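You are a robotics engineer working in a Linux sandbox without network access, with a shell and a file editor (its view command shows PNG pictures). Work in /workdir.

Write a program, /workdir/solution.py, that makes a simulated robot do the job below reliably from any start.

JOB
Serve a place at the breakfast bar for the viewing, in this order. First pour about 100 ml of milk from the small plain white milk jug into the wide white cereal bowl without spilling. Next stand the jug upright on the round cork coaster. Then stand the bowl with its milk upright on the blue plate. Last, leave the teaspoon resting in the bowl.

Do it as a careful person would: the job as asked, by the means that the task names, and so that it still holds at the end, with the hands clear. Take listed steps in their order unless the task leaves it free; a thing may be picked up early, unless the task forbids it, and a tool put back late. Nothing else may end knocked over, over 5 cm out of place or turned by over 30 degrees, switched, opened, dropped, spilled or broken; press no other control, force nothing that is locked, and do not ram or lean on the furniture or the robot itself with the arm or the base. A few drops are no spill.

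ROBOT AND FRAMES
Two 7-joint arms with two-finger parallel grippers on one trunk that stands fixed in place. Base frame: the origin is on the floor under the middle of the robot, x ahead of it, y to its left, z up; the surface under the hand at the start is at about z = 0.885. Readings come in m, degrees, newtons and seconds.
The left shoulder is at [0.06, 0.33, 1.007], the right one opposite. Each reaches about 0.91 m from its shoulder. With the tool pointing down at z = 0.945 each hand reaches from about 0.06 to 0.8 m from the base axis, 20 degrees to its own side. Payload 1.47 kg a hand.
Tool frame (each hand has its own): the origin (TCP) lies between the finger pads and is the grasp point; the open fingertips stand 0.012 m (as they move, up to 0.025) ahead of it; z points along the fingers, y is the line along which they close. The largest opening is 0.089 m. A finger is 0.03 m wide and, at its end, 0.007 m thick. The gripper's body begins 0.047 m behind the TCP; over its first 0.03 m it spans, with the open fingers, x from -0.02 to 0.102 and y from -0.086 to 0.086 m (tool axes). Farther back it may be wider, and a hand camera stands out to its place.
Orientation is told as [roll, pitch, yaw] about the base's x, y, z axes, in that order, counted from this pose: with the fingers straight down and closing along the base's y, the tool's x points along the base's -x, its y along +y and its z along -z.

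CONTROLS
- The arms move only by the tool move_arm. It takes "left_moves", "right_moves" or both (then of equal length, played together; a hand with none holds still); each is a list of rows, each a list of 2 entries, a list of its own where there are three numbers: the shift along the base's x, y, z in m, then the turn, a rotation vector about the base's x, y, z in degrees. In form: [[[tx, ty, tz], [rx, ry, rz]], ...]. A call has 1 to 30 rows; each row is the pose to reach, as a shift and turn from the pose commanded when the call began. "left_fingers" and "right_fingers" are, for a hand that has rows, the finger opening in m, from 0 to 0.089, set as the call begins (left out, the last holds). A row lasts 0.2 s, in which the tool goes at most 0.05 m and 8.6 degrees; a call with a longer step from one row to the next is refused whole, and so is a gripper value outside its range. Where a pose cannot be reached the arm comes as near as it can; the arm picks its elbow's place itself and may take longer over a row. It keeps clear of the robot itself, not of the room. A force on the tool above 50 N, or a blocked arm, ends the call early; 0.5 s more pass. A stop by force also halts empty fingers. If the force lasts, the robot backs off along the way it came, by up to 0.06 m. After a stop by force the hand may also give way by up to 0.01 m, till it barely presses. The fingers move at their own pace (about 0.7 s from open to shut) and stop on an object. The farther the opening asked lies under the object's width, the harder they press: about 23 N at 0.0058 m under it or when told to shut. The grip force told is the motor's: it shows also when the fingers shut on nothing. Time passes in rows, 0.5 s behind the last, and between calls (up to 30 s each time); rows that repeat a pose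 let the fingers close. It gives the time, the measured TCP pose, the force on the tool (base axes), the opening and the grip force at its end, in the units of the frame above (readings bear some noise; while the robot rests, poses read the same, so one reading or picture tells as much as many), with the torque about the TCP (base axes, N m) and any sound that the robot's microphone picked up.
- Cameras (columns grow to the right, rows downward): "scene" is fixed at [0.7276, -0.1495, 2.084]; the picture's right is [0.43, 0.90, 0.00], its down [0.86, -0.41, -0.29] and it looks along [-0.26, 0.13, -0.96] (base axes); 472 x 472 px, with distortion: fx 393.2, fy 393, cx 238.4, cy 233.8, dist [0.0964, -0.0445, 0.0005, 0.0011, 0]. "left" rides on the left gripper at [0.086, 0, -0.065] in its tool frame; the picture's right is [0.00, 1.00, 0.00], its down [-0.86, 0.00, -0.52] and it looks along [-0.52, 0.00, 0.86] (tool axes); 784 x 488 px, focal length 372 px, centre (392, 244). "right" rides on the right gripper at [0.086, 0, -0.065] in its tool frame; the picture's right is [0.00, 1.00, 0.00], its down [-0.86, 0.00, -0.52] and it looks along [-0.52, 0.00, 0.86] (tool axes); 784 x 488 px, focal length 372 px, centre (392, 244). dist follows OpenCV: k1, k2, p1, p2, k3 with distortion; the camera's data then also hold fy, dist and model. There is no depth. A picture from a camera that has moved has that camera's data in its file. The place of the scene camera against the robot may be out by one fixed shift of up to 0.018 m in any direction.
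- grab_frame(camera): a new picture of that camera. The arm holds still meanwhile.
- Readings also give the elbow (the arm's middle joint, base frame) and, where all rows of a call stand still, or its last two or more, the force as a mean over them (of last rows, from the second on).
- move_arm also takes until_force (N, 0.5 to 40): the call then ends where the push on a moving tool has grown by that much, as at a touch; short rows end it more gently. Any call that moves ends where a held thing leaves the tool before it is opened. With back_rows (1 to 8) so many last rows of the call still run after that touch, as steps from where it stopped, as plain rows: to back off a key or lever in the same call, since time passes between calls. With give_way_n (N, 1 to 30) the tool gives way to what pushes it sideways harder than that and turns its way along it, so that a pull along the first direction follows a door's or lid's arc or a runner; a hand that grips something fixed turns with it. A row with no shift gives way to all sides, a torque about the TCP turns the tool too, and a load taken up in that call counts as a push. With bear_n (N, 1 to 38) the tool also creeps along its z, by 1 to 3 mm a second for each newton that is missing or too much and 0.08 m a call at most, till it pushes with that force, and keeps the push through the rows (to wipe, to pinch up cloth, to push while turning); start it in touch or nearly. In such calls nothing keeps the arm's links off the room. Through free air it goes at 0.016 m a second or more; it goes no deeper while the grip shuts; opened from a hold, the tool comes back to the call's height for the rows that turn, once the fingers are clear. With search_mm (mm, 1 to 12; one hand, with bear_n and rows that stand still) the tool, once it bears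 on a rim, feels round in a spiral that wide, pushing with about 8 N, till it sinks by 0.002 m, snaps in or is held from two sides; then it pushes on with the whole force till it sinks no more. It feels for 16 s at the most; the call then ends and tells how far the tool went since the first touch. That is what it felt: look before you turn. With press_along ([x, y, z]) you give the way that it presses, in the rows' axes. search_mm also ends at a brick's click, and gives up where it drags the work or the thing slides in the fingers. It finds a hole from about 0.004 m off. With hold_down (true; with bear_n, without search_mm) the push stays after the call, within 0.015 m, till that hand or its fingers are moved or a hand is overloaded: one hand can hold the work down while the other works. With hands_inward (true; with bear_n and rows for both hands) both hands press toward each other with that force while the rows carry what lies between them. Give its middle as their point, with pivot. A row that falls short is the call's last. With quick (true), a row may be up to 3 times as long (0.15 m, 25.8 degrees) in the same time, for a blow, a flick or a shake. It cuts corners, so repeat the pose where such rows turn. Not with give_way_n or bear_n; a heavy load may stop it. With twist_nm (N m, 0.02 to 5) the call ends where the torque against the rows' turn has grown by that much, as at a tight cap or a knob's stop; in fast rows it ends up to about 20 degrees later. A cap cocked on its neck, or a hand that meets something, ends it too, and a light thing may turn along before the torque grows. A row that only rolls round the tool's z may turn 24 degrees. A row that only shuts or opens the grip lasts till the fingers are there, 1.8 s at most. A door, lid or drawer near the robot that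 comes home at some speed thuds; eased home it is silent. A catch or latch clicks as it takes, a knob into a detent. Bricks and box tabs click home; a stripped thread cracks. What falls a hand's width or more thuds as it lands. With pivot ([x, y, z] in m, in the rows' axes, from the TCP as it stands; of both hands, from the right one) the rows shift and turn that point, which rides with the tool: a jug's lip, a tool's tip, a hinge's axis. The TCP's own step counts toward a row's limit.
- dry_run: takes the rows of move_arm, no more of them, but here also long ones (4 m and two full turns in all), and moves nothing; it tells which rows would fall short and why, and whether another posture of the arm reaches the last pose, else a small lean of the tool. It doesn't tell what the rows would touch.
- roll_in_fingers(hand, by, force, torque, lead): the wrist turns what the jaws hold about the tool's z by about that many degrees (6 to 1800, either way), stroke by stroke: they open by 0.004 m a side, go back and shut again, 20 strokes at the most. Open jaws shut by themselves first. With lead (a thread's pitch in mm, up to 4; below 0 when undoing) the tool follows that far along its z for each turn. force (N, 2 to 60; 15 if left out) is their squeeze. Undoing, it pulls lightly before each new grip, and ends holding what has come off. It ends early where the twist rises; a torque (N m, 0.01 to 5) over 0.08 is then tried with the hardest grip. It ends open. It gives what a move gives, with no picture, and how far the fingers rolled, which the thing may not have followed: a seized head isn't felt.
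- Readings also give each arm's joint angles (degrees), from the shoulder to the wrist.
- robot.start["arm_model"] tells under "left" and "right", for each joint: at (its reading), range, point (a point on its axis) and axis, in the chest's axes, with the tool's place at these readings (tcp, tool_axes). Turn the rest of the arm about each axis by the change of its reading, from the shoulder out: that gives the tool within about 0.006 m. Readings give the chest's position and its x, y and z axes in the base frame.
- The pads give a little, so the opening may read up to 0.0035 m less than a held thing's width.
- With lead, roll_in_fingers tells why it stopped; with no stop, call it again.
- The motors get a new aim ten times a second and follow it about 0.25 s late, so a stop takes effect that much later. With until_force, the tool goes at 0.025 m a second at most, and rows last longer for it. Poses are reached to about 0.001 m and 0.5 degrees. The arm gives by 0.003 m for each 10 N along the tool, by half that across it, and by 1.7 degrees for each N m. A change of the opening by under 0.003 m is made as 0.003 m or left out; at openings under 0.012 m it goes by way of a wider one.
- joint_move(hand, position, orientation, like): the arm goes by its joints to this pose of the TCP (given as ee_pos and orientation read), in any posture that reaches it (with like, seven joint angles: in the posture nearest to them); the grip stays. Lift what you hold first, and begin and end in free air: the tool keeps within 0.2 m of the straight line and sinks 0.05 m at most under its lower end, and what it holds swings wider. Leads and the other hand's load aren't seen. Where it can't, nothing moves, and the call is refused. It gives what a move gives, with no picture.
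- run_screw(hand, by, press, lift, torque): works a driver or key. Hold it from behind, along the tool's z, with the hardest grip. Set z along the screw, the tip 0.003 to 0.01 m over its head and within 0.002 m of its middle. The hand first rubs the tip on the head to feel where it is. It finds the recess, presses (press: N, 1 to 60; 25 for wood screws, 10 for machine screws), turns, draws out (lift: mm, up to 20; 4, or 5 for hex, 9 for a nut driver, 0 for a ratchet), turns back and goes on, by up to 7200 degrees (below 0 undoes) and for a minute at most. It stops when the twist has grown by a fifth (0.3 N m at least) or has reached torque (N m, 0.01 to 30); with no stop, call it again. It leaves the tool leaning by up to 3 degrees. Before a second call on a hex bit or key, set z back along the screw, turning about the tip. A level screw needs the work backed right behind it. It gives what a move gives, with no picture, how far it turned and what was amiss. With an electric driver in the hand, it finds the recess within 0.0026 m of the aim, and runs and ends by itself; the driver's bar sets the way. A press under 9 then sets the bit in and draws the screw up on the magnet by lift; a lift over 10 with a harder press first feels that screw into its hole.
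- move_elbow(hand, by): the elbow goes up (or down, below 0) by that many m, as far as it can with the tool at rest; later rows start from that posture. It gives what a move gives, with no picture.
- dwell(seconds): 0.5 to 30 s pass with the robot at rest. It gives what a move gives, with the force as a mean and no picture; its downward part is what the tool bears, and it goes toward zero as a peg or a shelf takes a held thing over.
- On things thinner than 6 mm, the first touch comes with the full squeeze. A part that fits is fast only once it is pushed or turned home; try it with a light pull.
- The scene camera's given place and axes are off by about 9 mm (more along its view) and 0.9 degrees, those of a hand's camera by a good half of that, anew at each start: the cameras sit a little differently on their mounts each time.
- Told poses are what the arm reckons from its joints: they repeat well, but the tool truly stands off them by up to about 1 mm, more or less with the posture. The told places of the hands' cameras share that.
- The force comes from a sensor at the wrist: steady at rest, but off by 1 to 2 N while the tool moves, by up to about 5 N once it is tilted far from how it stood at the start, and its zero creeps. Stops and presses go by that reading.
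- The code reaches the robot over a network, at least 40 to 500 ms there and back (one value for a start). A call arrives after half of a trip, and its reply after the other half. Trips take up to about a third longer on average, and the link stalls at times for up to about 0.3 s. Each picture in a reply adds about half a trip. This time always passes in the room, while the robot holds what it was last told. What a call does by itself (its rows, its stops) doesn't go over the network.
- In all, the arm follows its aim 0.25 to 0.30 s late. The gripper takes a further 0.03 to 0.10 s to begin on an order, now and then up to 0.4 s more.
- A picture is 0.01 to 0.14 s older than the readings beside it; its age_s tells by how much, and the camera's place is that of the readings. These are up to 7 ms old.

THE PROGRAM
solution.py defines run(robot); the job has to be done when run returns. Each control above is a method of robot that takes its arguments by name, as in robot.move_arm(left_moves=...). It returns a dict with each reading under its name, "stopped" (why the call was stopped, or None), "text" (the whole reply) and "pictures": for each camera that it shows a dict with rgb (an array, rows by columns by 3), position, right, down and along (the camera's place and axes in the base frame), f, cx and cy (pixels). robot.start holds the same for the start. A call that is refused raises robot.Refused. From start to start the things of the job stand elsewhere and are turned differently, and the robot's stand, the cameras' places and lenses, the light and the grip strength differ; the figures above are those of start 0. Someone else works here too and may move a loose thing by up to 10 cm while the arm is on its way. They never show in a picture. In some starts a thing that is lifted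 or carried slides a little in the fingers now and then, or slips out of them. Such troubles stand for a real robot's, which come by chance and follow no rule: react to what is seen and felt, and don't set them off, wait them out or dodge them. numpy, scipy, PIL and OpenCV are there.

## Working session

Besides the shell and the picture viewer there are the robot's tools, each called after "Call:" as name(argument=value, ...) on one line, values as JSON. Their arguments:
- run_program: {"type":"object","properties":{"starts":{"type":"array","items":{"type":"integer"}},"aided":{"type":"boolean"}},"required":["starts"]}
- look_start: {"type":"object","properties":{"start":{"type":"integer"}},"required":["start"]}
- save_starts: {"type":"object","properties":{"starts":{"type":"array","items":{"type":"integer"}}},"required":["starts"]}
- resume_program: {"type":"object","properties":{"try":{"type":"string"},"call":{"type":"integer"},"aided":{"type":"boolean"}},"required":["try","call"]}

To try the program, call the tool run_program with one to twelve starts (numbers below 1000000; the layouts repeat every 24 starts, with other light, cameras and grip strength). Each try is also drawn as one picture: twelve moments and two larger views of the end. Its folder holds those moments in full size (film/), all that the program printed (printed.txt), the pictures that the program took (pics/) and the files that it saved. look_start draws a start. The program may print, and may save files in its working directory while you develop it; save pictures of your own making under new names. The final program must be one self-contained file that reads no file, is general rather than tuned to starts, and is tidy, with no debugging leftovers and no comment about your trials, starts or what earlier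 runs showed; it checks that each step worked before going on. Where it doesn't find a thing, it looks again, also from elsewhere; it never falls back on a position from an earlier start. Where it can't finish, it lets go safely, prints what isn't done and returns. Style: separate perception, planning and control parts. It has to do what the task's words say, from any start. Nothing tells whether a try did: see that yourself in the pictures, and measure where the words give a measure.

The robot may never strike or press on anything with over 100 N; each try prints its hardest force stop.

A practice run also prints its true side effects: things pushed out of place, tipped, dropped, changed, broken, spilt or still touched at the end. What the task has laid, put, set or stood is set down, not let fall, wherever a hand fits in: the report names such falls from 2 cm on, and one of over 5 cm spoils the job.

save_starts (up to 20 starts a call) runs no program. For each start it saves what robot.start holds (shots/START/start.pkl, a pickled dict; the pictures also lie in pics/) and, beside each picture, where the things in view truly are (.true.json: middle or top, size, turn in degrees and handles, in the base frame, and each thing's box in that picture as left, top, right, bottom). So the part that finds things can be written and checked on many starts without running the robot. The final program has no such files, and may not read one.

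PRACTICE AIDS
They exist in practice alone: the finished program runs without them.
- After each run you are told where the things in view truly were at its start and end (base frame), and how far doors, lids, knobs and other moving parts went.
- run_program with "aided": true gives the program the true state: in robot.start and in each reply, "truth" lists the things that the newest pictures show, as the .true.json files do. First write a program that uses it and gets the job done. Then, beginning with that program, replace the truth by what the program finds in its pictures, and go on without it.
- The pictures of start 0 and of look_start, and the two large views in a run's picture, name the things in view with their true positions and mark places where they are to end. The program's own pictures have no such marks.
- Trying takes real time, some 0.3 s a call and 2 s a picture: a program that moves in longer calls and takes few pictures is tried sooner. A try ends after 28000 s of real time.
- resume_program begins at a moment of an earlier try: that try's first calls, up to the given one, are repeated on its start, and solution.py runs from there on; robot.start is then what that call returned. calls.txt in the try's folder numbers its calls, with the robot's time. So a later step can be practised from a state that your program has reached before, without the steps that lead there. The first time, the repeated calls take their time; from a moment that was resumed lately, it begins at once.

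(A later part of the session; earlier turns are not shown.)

View /workdir/pics/scenes0.png

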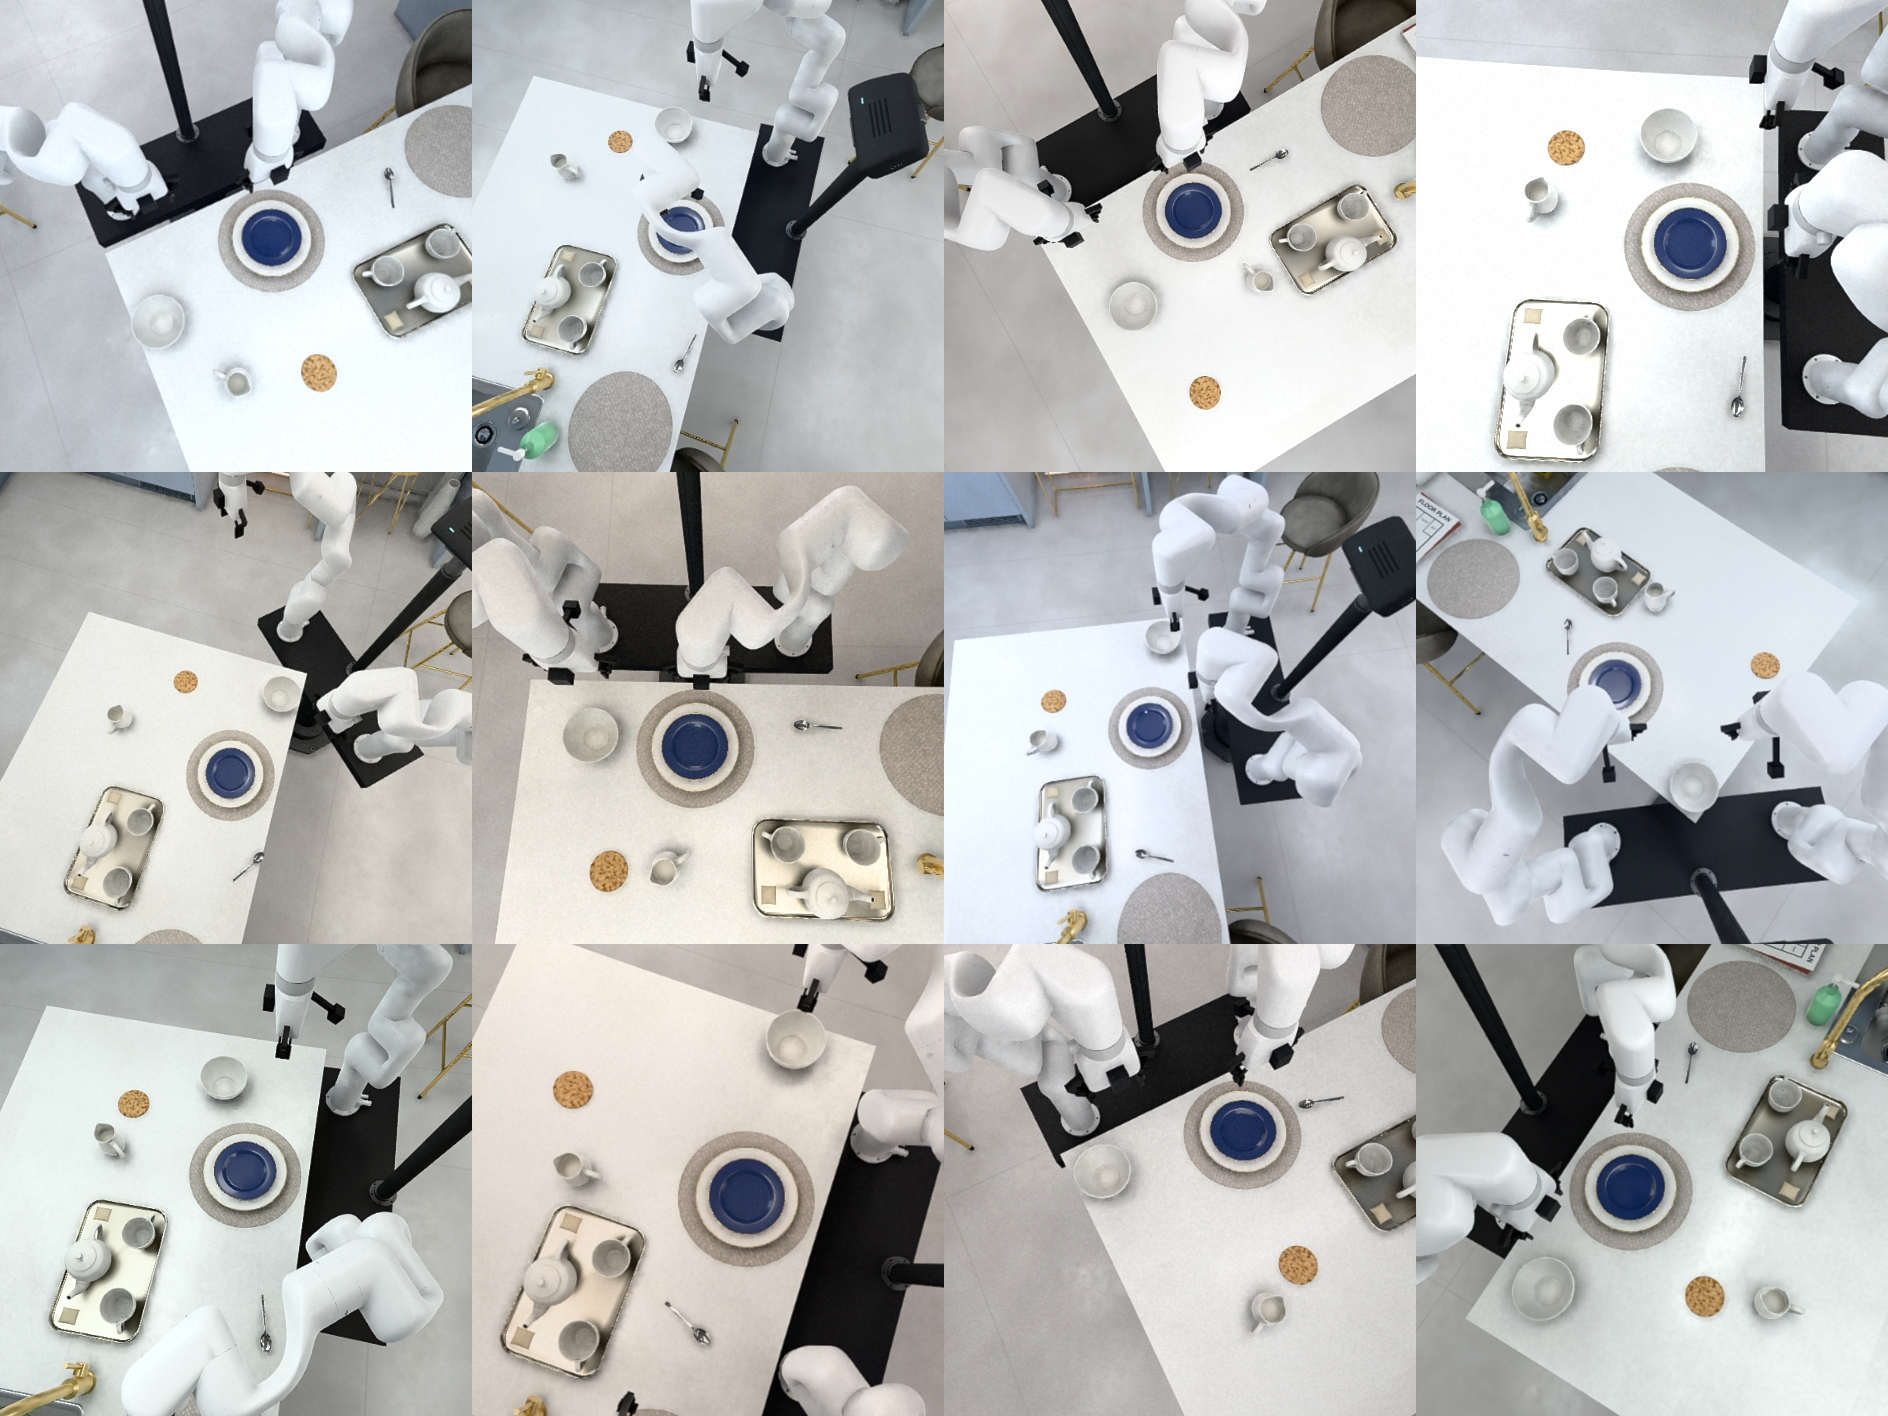

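View /workdir/pics/scenes1.png

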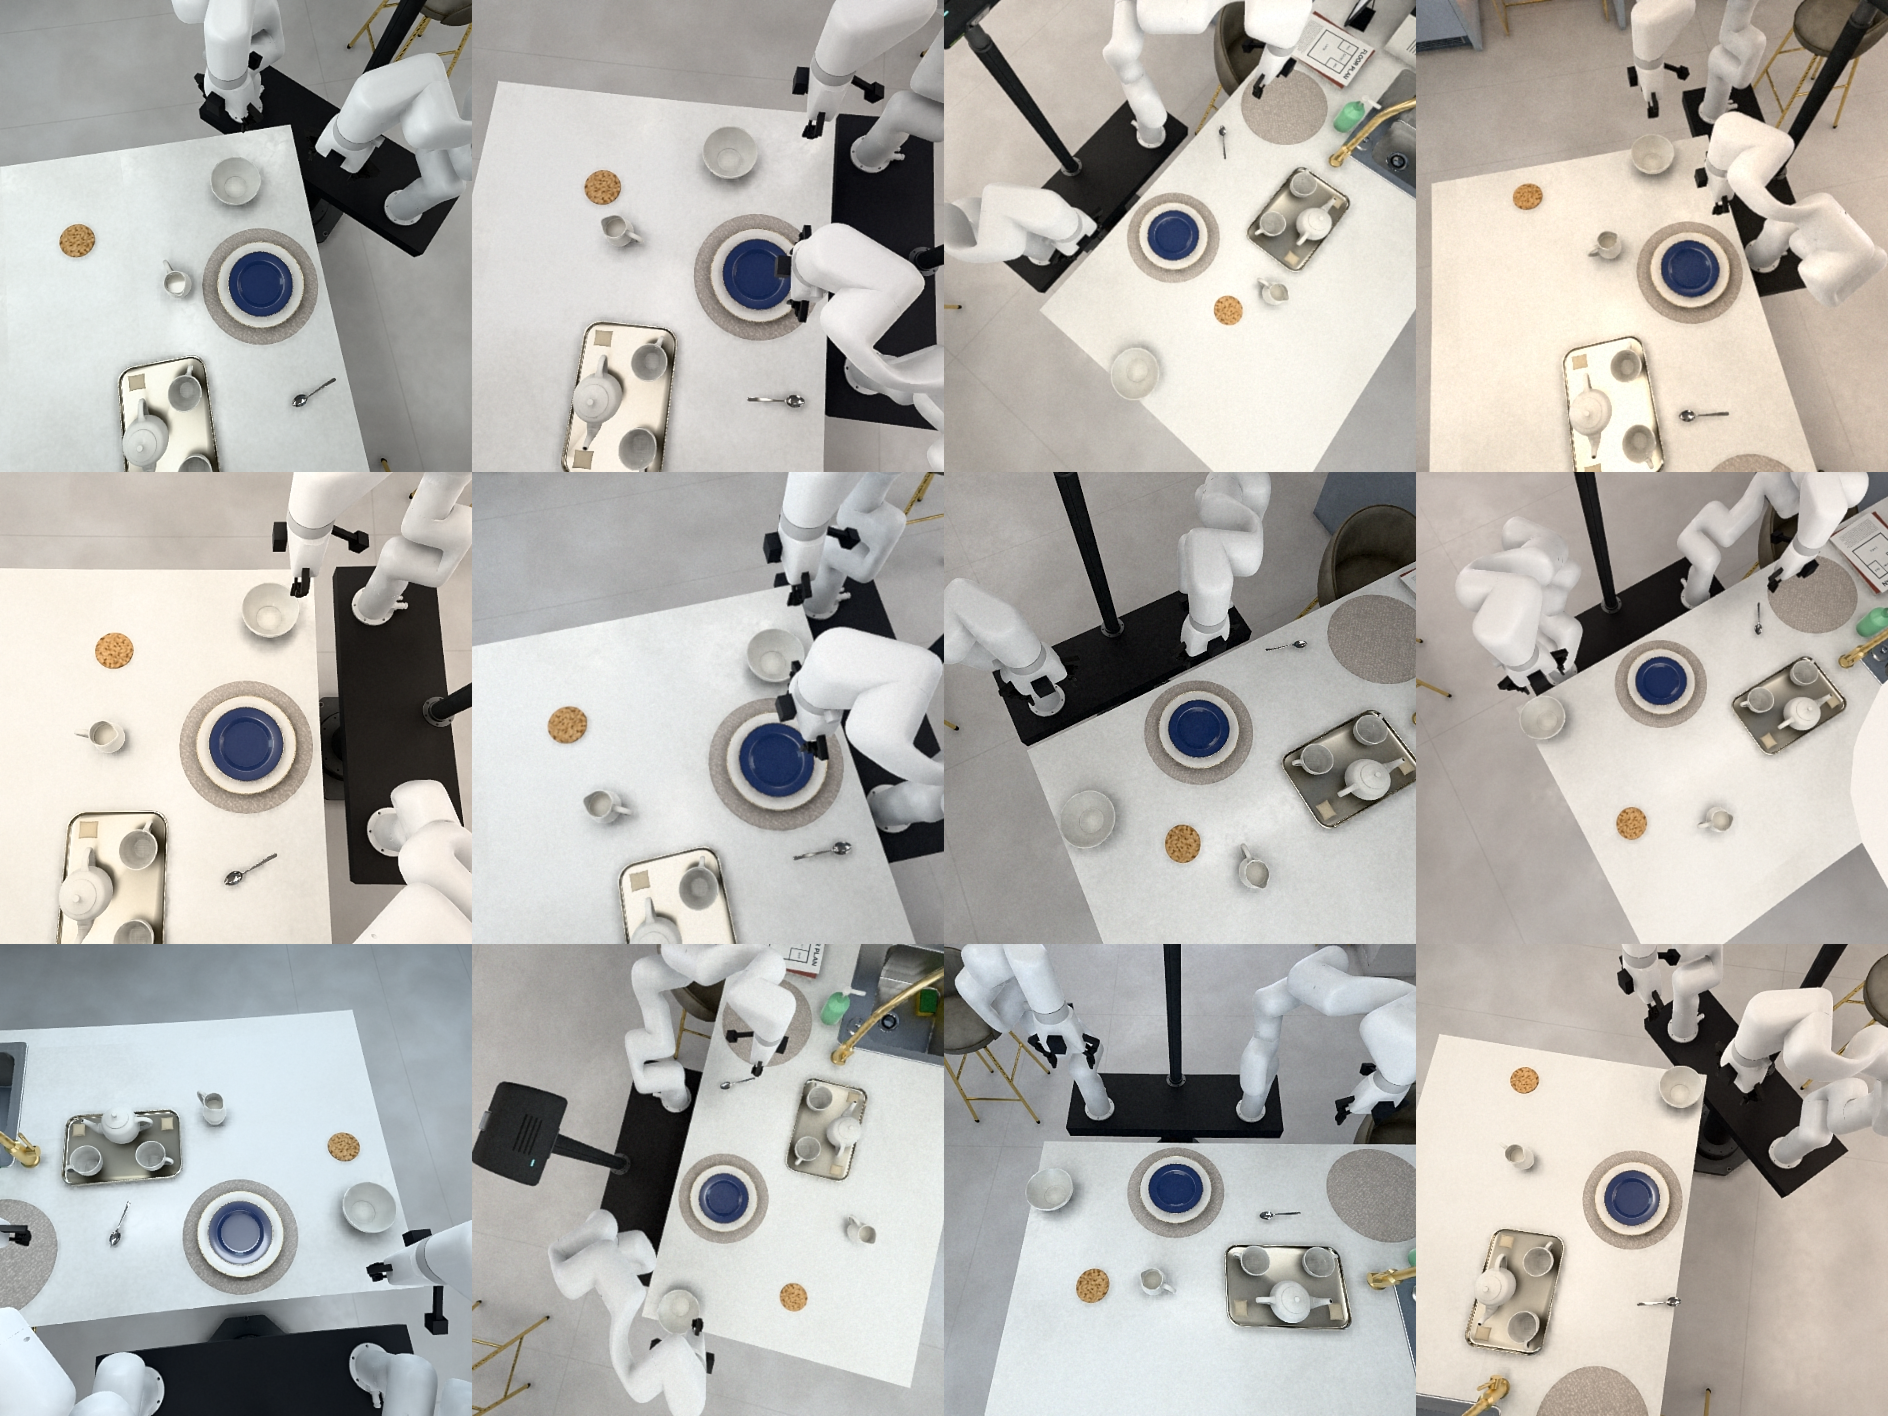

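```bash
mkdir -p /workdir/dev; cd /workdir/dev; cat > kin.py <<'E'
import numpy as np
from scipy.spatial.transform import Rotation as Rot
R0=np.diag([-1.,1.,-1.])
def rpy2R(o): return Rot.from_euler('xyz',o,degrees=True).as_matrix()@R0
def R2rpy(R): return Rot.from_matrix(R@R0.T).as_euler('xyz',degrees=True)
def rod(a,t):
    c,s=np.cos(t),np.sin(t); x,y,z=a; C=1-c
    return np.array([[c+x*x*C,x*y*C-z*s,x*z*C+y*s],[y*x*C+z*s,c+y*y*C,y*z*C-x*s],[z*x*C-y*s,z*y*C+x*s,c+z*z*C]])
class Chain:
    def __init__(s,start,hand):
        m=start['arm_model'][hand]; A=np.array(start['chest axes']).T; o=np.array(start['chest position'])
        s.q0=np.radians(m['at']); s.lim=np.radians(m['range'])
        s.pt=np.array(m['point'])@A.T+o; ax=np.array(m['axis'])@A.T; s.ax=ax/np.linalg.norm(ax,axis=1)[:,None]
        s.p0=A@np.array(m['tcp'])+o; s.R0=Rot.from_matrix(A@np.array(m['tool_axes']).T).as_matrix()
    def fk(s,q):
        R=np.eye(3); t=np.zeros(3); P=[];Ax=[]
        for i in range(7):
            P.append(R@s.pt[i]+t); Ax.append(R@s.ax[i])
            Q=rod(s.ax[i],q[i]-s.q0[i]); t=t+R@(s.pt[i]-Q@s.pt[i]); R=R@Q
        return R@s.p0+t,R@s.R0,np.array(P),np.array(Ax)
E
python3 - <<'E'
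import pickle,numpy as np
from kin import *
np.set_printoptions(precision=4,suppress=True)
d0=pickle.load(open('../shots/0/start.pkl','rb'))
for h in('left','right'):
    c=Chain(d0,h)
    p,R,P,A=c.fk(np.zeros(7)); print(h,p,'\n',R,'\n',P,'\n',A)
    for s in range(1,24,3):
        d=pickle.load(open(f'../shots/{s}/start.pkl','rb'))
        p,R,P,A=c.fk(np.radians(d['arm_model'][h]['at']))
        print(s,d[h+'_joint angles'],p-d[h+'_ee_pos'],R2rpy(R)-d[h+'_orientation'])
E
```

```text
left [-0.041   0.33    1.8893] 
 [[-1.     -0.0001 -0.0001]
 [ 0.0001 -1.      0.    ]
 [-0.0001  0.      1.    ]] 
 [[ 0.0601  0.33    1.0068]
 [ 0.0601  0.33    1.0068]
 [ 0.0601  0.33    1.2998]
 [ 0.1125  0.33    1.2998]
 [ 0.035   0.33    1.6424]
 [ 0.035   0.33    1.6424]
 [-0.041   0.33    1.7395]] 
 [[ 0.      0.     -1.    ]
 [ 0.0002  1.      0.    ]
 [ 0.     -0.     -1.    ]
 [ 0.0002  1.     -0.    ]
 [ 0.0001 -0.0001 -1.    ]
 [ 0.0001  1.     -0.0001]
 [ 0.0001 -0.     -1.    ]]
1 [65.0, -19.4, -24.3, 94.1, -8.0, 103.5, -140.0] [-0.     -0.0003 -0.0002] [-0.0314 -0.0315 -0.0441]
4 [49.5, -19.8, -14.8, 88.9, -5.3, 110.2, -146.2] [ 0.0002 -0.0003 -0.0002] [ 0.0309 -0.0157 -0.0159]
7 [78.6, -29.1, -30.5, 87.9, -16.1, 116.8, -135.9] [-0.0001 -0.0002 -0.0001] [0.0312 0.0036 0.017 ]
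10 [28.7, -2.4, 10.8, 77.4, 0.6, 104.9, -140.4] [ 0.0001  0.     -0.0001] [-0.0369 -0.0433 -0.0132]
13 [64.3, -21.4, -24.1, 93.2, -8.9, 106.3, -140.8] [-0.     -0.0003 -0.0002] [-0.015  -0.0028 -0.0139]
16 [-17.3, 13.2, -24.1, 69.0, 5.4, 98.9, 139.9] [ 0.0002 -0.     -0.0002] [ 0.0407  0.0393 -0.0374]
19 [82.5, -64.1, -36.6, 108.3, -39.9, 123.1, -140.3] [ 0.0001 -0.     -0.0002] [-0.0293  0.0402 -0.0055]
22 [-61.0, -9.6, 30.1, 84.0, 5.0, 104.1, 149.9] [ 0.0002  0.0001 -0.0003] [-0.013  -0.0406 -0.0346]
right [-0.041  -0.3301  1.889 ] 
 [[-1.     -0.0001 -0.0001]
 [ 0.0001 -1.     -0.0001]
 [-0.0001 -0.0001  1.    ]] 
 [[ 0.0599 -0.33    1.0068]
 [ 0.0599 -0.33    1.0068]
 [ 0.0599 -0.33    1.2998]
 [ 0.1125 -0.33    1.2998]
 [ 0.0349 -0.33    1.6422]
 [ 0.0349 -0.33    1.6422]
 [-0.0411 -0.3301  1.7392]] 
 [[ 0.      0.      1.    ]
 [ 0.0003  1.      0.    ]
 [-0.     -0.      1.    ]
 [ 0.0002  1.      0.    ]
 [-0.0001 -0.      1.    ]
 [ 0.0001  1.      0.    ]
 [-0.0001 -0.0001  1.    ]]
1 [78.0, -26.1, -31.0, 84.4, -14.8, 117.4, -137.3] [ 0.      0.0001 -0.0003] [-0.0055 -0.0311 -0.0407]
4 [-47.1, -18.8, 3.0, 79.9, 1.1, 118.9, 136.2] [-0.0003 -0.0001 -0.0001] [0.013  0.0161 0.0439]
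7 [40.2, -12.1, 1.6, 72.7, 0.3, 119.4, -138.1] [ 0.0001 -0.0001 -0.0002] [-0.0313 -0.0051 -0.0309]
10 [69.2, -30.0, -25.3, 88.0, -14.1, 118.8, -139.9] [ 0.0002 -0.0001 -0.    ] [ 0.0229  0.0187 -0.0431]
13 [72.7, -21.9, -29.3, 87.2, -11.3, 111.7, -139.1] [-0.0001  0.     -0.0003] [ 0.0357 -0.0024  0.0484]
16 [72.2, -18.4, -29.8, 82.1, -9.9, 113.7, -140.3] [-0.     -0.0001 -0.0002] [-0.0002  0.0085  0.0017]
19 [-67.5, -38.1, 24.7, 89.1, 18.3, 124.7, 143.0] [ 0.0001 -0.     -0.0003] [0.0276 0.0288 0.0491]
22 [78.3, -34.3, -27.0, 84.9, -18.2, 125.0, -135.0] [ 0.      0.0001 -0.0004] [ 0.0332 -0.0505 -0.0116]
```

Call:
look_start(start=2)

```text
clock: 0.0
left_ee_pos: [0.3121, 0.0742, 1.2484]
left_orientation: [0.2, 0.1, 0.1]
left_force: [0.0, 0.0, 0.0]
left_ft_torque: [0.0, 0.0, 0.0]
left_finger_gap: 0.0888
left_finger_force: 0.0
left_joint angles: [32.0, -12.5, 10.5, 82.0, 2.3, 110.4, -136.9]
left_elbow: [0.0438, 0.3291, 1.304]
right_ee_pos: [0.3176, -0.2293, 1.1914]
right_orientation: [0.1, -0.1, 0.0]
right_force: [0.0, 0.0, 0.0]
right_ft_torque: [0.0, 0.0, 0.0]
right_finger_gap: 0.0888
right_finger_force: 0.1
right_joint angles: [67.0, -38.7, -24.4, 108.3, -15.7, 107.1, -137.3]
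right_elbow: [0.0231, -0.473, 1.266]
chest position: [-0.0, -0.0001, 1.0069]
chest axes: [[1.0, -0.0002, 0.0], [0.0002, 1.0, 0.0], [0.0, 0.0, 1.0]]
pictures: runs/003_start2/pics/000_scene.png, runs/003_start2/pics/000_right.png, runs/003_start2/pics/000_left.png
```

```bash
cd /workdir/dev; cat >> kin.py <<'E'
    def ik(s,p,R,q,it=120):
        q=np.array(q,float)
        for _ in range(it):
            pp,RR,P,A=s.fk(q)
            e=np.r_[p-pp,0.3*Rot.from_matrix(R@RR.T).as_rotvec()]
            if np.linalg.norm(e)<2e-4: return q,True
            J=np.vstack([np.cross(A,pp-P).T,0.3*A.T])
            dq=J.T@np.linalg.solve(J@J.T+1e-3*np.eye(6),e)
            dq*=min(1,0.3/np.abs(dq).max())
            q=np.clip(q+dq,s.lim[:,0]+.03,s.lim[:,1]-.03)
        return q,False
CAMP=np.array([0.086,0,-0.065]); ca,sa=0.8556,0.5176
CAMR=np.array([[0,1,0],[-ca,0,-sa],[-sa,0,ca]]).T
def view_pose(target,az,el,dist,under=False):
    az,el=np.radians([az,el])
    al=np.array([np.cos(az)*np.cos(el),np.sin(az)*np.cos(el),-np.sin(el)])
    rt=np.array([np.sin(az),-np.cos(az),0])*(-1 if under else 1)
    C=np.c_[rt,np.cross(al,rt),al]; R=C@CAMR.T
    return np.array(target)-dist*al-R@CAMP,R
E
cat > ex1.py <<'E'
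import pickle
def run(robot):
    st=robot.start; T={t['name']:t for t in st['truth']}
    print(st['truth'])
    ch={h:Chain(st,h) for h in('left','right')}
    q={h:np.radians(st[h+'_joint angles']) for h in ch}
    last={h:(np.array(st[h+'_ee_pos']),rpy2R(st[h+'_orientation'])) for h in ch}
    def jm(h,p,R):
        qq,ok=ch[h].ik(p,R,q[h])
        try:
            r=robot.joint_move(hand=h,position=[float(x) for x in p],orientation=[float(x) for x in R2rpy(R)],**({'like':[float(x) for x in np.degrees(qq)]} if ok else {}))
        except robot.Refused as e:
            print('refused',ok,e); return False
        q[h]=np.radians(r[h+'_joint angles']); print(ok,r['clock'],r['stopped'],r[h+'_joint angles'],r[h+'_force'],np.round(p-r[h+'_ee_pos'],4)); return True
    def view(h,t,az,el,d,under):
        p,R=view_pose(t,az,el,d,under)
        up=p.copy(); up[2]=max(p[2],1.12)
        print('view',h,az,el,d,under)
        if jm(h,up,R):
            if up[2]==p[2] or jm(h,p,R):
                r=robot.grab_frame(camera=h)
                if up[2]!=p[2]: jm(h,up,R)
    j=np.array(T['milk jug']['centre']); b=np.array(T['cereal bowl']['centre']); s=np.array(T['teaspoon']['centre'])
    jm('left',np.array([0.3,0.45,1.2]),R0)
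    view('right',j+[0,0,.05],0,90,0.17,True)
    view('right',j,0,60,0.22,True)
    view('right',j,-26,8,0.2,True)
    view('right',j,10,8,0.2,True)
    view('right',j,64,8,0.2,True)
    view('right',j,64,35,0.2,True)
    view('right',b,0,90,0.22,True)
    view('right',b,90,8,0.22,True)
    view('right',b,90,45,0.22,True)
    jm('right',np.array([0.3,-0.45,1.2]),R0)
    view('left',j,-26,35,0.2,True)
    view('left',s,0,90,0.17,True)
    view('left',s,63,20,0.2,True)
    print(robot.dwell(seconds=1)['text'])
E
cat kin.py ex1.py > ../solution.py
```

```text
(no output)
```

Call:
run_program(starts=[12], aided=true)

```text
start 12: the program ran to its end; ended at 50 s after 42 calls; force stops 0; side effects: none; picture: runs/004_start12/film.png
truly, at the start (base frame, m): milk jug middle [0.708, -0.124, 0.935], turned -116.0 degrees; cereal bowl middle [0.374, -0.151, 0.919], turned 52.0 degrees; coaster middle [0.782, -0.435, 0.888], turned -139.0 degrees; side plate middle [0.576, 0.081, 0.903], turned -135.0 degrees; teaspoon middle [0.731, 0.365, 0.892], turned -27.0 degrees; dinner plate middle [0.576, 0.081, 0.899], turned -135.0 degrees; round place mat middle [0.576, 0.081, 0.886], turned -135.0 degrees
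truly, at the end (base frame, m): milk jug middle [0.708, -0.124, 0.935], turned -116.0 degrees; cereal bowl middle [0.374, -0.151, 0.919], turned 52.0 degrees; coaster middle [0.782, -0.435, 0.888], turned -139.0 degrees; side plate middle [0.576, 0.081, 0.903], turned -135.0 degrees; teaspoon middle [0.731, 0.365, 0.892], turned -27.0 degrees; dinner plate middle [0.576, 0.081, 0.899], turned -135.0 degrees; round place mat middle [0.576, 0.081, 0.886], turned -135.0 degrees; teacup middle [0.916, 0.074, 0.92], turned -155.0 degrees; teacup middle [1.064, 0.223, 0.92], turned 65.0 degrees
1, -92.4, 90.9, 37.2, 121.8, 170.2] [0.3, 0.1, -0.2] [ 0.0003  0.     -0.    ]
True 27.0 None [77.1, 37.6, -90.6, 75.0, 35.7, 133.0, 174.2] [0.2, -0.3, -0.5] [ 0.     -0.0003 -0.0005]
view right 90 8 0.22 True
True 29.9 None [135.9, 27.7, -164.6, 127.2, 50.7, 106.8, 60.9] [0.1, 0.1, -0.4] [0.0003 0.0002 0.    ]
True 31.0 None [128.2, 22.8, -152.1, 144.0, 53.5, 90.8, 45.1] [0.2, 0.4, -0.2] [-0.0002 -0.0005 -0.0003]
True 32.3 None [120.4, 30.8, -153.7, 126.4, 54.2, 112.5, 57.4] [0.0, 0.1, -0.4] [-0.0001 -0.0002 -0.0007]
view right 90 45 0.22 True
True 33.5 None [119.3, 48.7, -139.2, 117.1, 43.3, 107.4, 69.0] [0.2, 0.2, -0.1] [-0.0002 -0.0002 -0.0002]
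True 34.5 None [119.3, 55.7, -133.3, 131.8, 49.5, 99.3, 63.3] [0.2, -0.2, -0.3] [-0.0002  0.0001 -0.0001]
True 35.7 None [116.4, 50.9, -138.7, 117.0, 44.9, 109.2, 67.1] [0.3, -0.5, -0.6] [-0.0004  0.0003  0.0002]
True 37.4 None [78.7, 49.7, -147.9, 105.3, 27.0, 116.9, 113.9] [-0.1, 0.1, -0.3] [ 0.0007  0.0007 -0.0003]
view left -26 35 0.2 True
True 40.0 None [41.5, 44.1, -11.8, 36.7, 4.9, 76.2, -171.4] [0.4, -0.1, -0.3] [-0.0004  0.      0.0007]
True 41.3 None [44.1, 36.0, -11.2, 66.3, 2.8, 54.4, -170.6] [0.4, -0.1, -0.2] [ 0.0005  0.0006 -0.0002]
True 42.7 None [40.9, 42.9, -9.5, 38.9, 2.7, 74.8, -170.8] [0.4, -0.1, -0.3] [-0.0003  0.      0.0013]
view left 0 90 0.17 True
refused False it found no way there; nothing moved
view left 63 20 0.2 True
True 45.0 None [41.2, 27.3, -36.4, 71.2, -21.8, 74.6, -103.4] [0.4, 0.2, -0.2] [ 0.0004 -0.0001  0.0003]
True 46.2 None [41.6, 30.1, -34.3, 91.5, -25.9, 55.3, -90.8] [0.3, 0.3, -0.1] [ 0.0006  0.0005 -0.0006]
True 48.2 None [38.8, 26.8, -32.6, 71.0, -23.9, 75.1, -102.5] [0.6, 0.3, -0.5] [0.0001 0.0006 0.0012]
clock: 49.8
left_ee_pos: [0.6944, 0.2932, 1.1189]
left_orientation: [0.0, -39.0, 63.0]
left_force: [0.6, 0.2, -0.3]
left_mean force: [0.61, 0.26, -0.26]
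left_ft_torque: [-0.01, 0.06, 0.04]
left_finger_gap: 0.0888
left_finger_force: 0.1
left_joint angles: [38.8, 26.7, -32.6, 71.1, -23.9, 75.1, -102.5]
left_elbow: [0.2111, 0.2449, 1.2491]
right_ee_pos: [0.3, -0.4499, 1.1998]
right_orientation: [0.1, -0.1, -0.1]
right_force: [0.0, -0.2, 0.2]
right_mean force: [-0.02, -0.21, 0.09]
right_ft_torque: [0.03, 0.0, 0.01]
right_finger_gap: 0.0888
right_finger_force: 0.1
right_joint angles: [78.7, 49.8, -147.8, 105.3, 27.2, 117.0, 114.0]
right_elbow: [0.1262, -0.144, 1.2301]
chest position: [0.0, -0.0001, 1.007]
chest axes: [[1.0, 0.0, 0.0], [0.0, 1.0, 0.0], [0.0, 0.0, 1.0]]
```

```bash
cd /workdir/runs/004_start12; ls . pics; head -c 3500 printed.txt; head -20 calls.txt; python3 - <<'E'
from PIL import Image
import glob
f=[x for x in sorted(glob.glob('pics/*.png')) if '000_' not in x]
print(f)
for k in range(2):
    im=Image.new('RGB',(784*2,488*3))
    for i,x in enumerate(f[k*6:k*6+6]): im.paste(Image.open(x),((i%2)*784,(i//2)*488))
    im.save(f'/workdir/pics/m{k}.png')
E
```

```text
.:
calls.txt
film
film.png
pics
printed.txt
solution.py

pics:
000_left.json
000_left.png
000_right.json
000_right.png
000_scene.json
000_scene.png
006_right.json
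006_right.png
011_right.json
011_right.png
017_right.json
017_right.png
021_right.json
021_right.png
026_right.json
026_right.png
031_right.json
031_right.png
035_right.json
035_right.png
042_left.json
042_left.png
047_left.json
047_left.png
[{'name': 'milk jug', 'centre': [0.708, -0.124, 0.935], 'size': [0.115, 0.075, 0.1], 'yaw': -116.0, 'tilt': 0, 'foot_top_z': [0.885, 0.985], 'handles': [[0.685, -0.172, 0.949]]}, {'name': 'cereal bowl', 'centre': [0.374, -0.151, 0.919], 'size': [0.15, 0.148, 0.068], 'yaw': 52.0, 'tilt': 0, 'foot_top_z': [0.885, 0.953]}, {'name': 'coaster', 'centre': [0.782, -0.435, 0.888], 'size': [0.1, 0.1, 0.006], 'yaw': -139.0, 'tilt': 0, 'foot_top_z': [0.885, 0.891]}, {'name': 'side plate', 'centre': [0.576, 0.081, 0.903], 'size': [0.19, 0.19, 0.02], 'yaw': -135.0, 'tilt': 0, 'foot_top_z': [0.893, 0.913]}, {'name': 'teaspoon', 'centre': [0.731, 0.365, 0.892], 'size': [0.14, 0.029, 0.014], 'yaw': -27.0, 'tilt': 0, 'foot_top_z': [0.885, 0.899], 'handles': [[0.714, 0.374, 0.892]]}, {'name': 'dinner plate', 'centre': [0.576, 0.081, 0.899], 'size': [0.25, 0.25, 0.022], 'yaw': -135.0, 'tilt': 0, 'foot_top_z': [0.888, 0.91]}, {'name': 'round place mat', 'centre': [0.576, 0.081, 0.886], 'size': [0.34, 0.34, 0.003], 'yaw': -135.0, 'tilt': 0, 'foot_top_z': [0.885, 0.888]}]
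True 1.6 None [38.8, -45.9, -30.4, 106.1, -23.2, 113.5, -173.2] [-0.1, -0.4, 0.0] [ 0.0003 -0.0003 -0.0001]
view right 0 90 0.17 True
refused False it found no way there; nothing moved
view right 0 60 0.22 True
refused False it found no way there; nothing moved
view right -26 8 0.2 True
True 3.5 None [58.6, 8.9, -24.1, 97.8, -49.4, 57.2, -96.6] [0.1, 0.5, -0.3] [-0.0003  0.      0.0001]
True 4.6 None [56.8, 15.0, -24.2, 109.7, -58.8, 44.3, -79.2] [0.0, 0.4, -0.5] [-0.0003 -0.0004  0.0001]
True 5.8 None [55.8, 8.2, -21.1, 98.4, -50.3, 56.8, -96.2] [0.4, 0.5, 0.1] [-0.0002  0.      0.    ]
view right 10 8 0.2 True
True 7.4 None [53.1, -9.7, -33.3, 122.8, -38.9, 18.1, -140.2] [0.7, 0.3, -0.1] [ 0.0001  0.0004 -0.0008]
True 9.2 None [43.2, 4.3, -31.8, 125.4, -84.0, -0.2, -93.3] [0.7, 0.2, 0.1] [ 0.0003  0.0003 -0.0006]
True 10.9 None [48.7, -9.4, -29.2, 123.0, -36.7, 17.6, -141.9] [0.3, -0.2, 0.2] [-0.      0.0005 -0.0008]
view right 64 8 0.2 True
False 16.2 None [5.1, 10.3, -8.4, 94.5, 54.5, 63.4, 92.3] [0.3, -0.2, -0.3] [ 0.0001  0.0004 -0.0001]
True 17.3 None [4.6, 15.9, -6.2, 106.3, 64.7, 53.1, 75.5] [0.1, 0.3, -0.2] [ 0.0002 -0.0011  0.    ]
True 18.6 None [4.5, 10.2, -7.7, 94.6, 54.5, 63.4, 92.5] [0.1, -0.5, -0.2] [ 0.0004 -0.0002 -0.0004]
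view right 64 35 0.2 True
True 20.0 None [13.3, 23.8, -9.5, 66.5, 24.7, 78.1, 118.7] [0.1, -0.1, -0.1] [-0.0004 -0.      0.0004]
True 21.1 None [14.4, 22.2, -8.8, 84.2, 26.6, 63.1, 112.4] [0.6, -0.2, -0.3] [-0.0002  0.0001  0.0005]
True 22.3 None [13.3, 23.7, -9.2, 66.8, 24.4, 77.9, 118.4] [0.2, 0.0, -0.4] [ 0.0002 -0.      0.0009]
view right 0 90 0.22 True
True 24.7 None [77.3, 38.1, -91.3, 75.2, 35.9, 133.1, 173.8] [0.1, 0.2, -0.4] [ 0.0003  0.0001 -0.0001]
True 25.8 None [84.2, 42.1, -92.4, 90.9, 37.2, 121.8, 170.2] [0.3, 0.1, -0.2] [ 0.0003  0.     -0.    ]
True 27.0 None [77.1, 37.6, -90.6, 75.0, 35.7, 133.0, 174.2] [0.2, -0.3, -0.5] [ 0.     -0.0003 -0.0005]
view right 90 8 0.22 True
True 29.9 None [135.9, 27.7, -164.6, 127.2, 50.7, 106.8, 60.9] [0.1, 0.1, -0.4] [0.0003 0.0002 0.    ]
True 31.0 None [128.2, 22.8, -152.1, 144.0, 53.5, 90.8, 45.1] [0.2, 0.4, -0.2] [-0.0002 -0.0005 -0.0003]
True 32.3 None [120.4, 30.8, -153.7, 126.4, 54.2, 112.5, 57.4] [0.0, 0.1, -0.4] [-0.0001 -0.0002 -0.0007]
view right 90 45 0.22 True
True 33.5 None [119.3, 48.7, -139.2, 117.1, 43.3, 107.4, 69.0] [0.2, 0.2, -0.1] [-0.0002 -0.0002 -0.0002]
True 34.5 None [119.3, 551 1.6 s joint_move
2 3.5 s joint_move
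3 4.6 s joint_move
4 4.7 s grab_frame
5 5.8 s joint_move
6 7.4 s joint_move
7 9.2 s joint_move
8 9.2 s grab_frame
9 10.9 s joint_move
10 16.2 s joint_move
11 17.3 s joint_move
12 17.5 s grab_frame
13 18.6 s joint_move
14 20.0 s joint_move
15 21.1 s joint_move
16 21.2 s grab_frame
17 22.3 s joint_move
18 24.7 s joint_move
19 25.8 s joint_move
20 25.9 s grab_frame
['pics/006_right.png', 'pics/011_right.png', 'pics/017_right.png', 'pics/021_right.png', 'pics/026_right.png', 'pics/031_right.png', 'pics/035_right.png', 'pics/042_left.png', 'pics/047_left.png']
```

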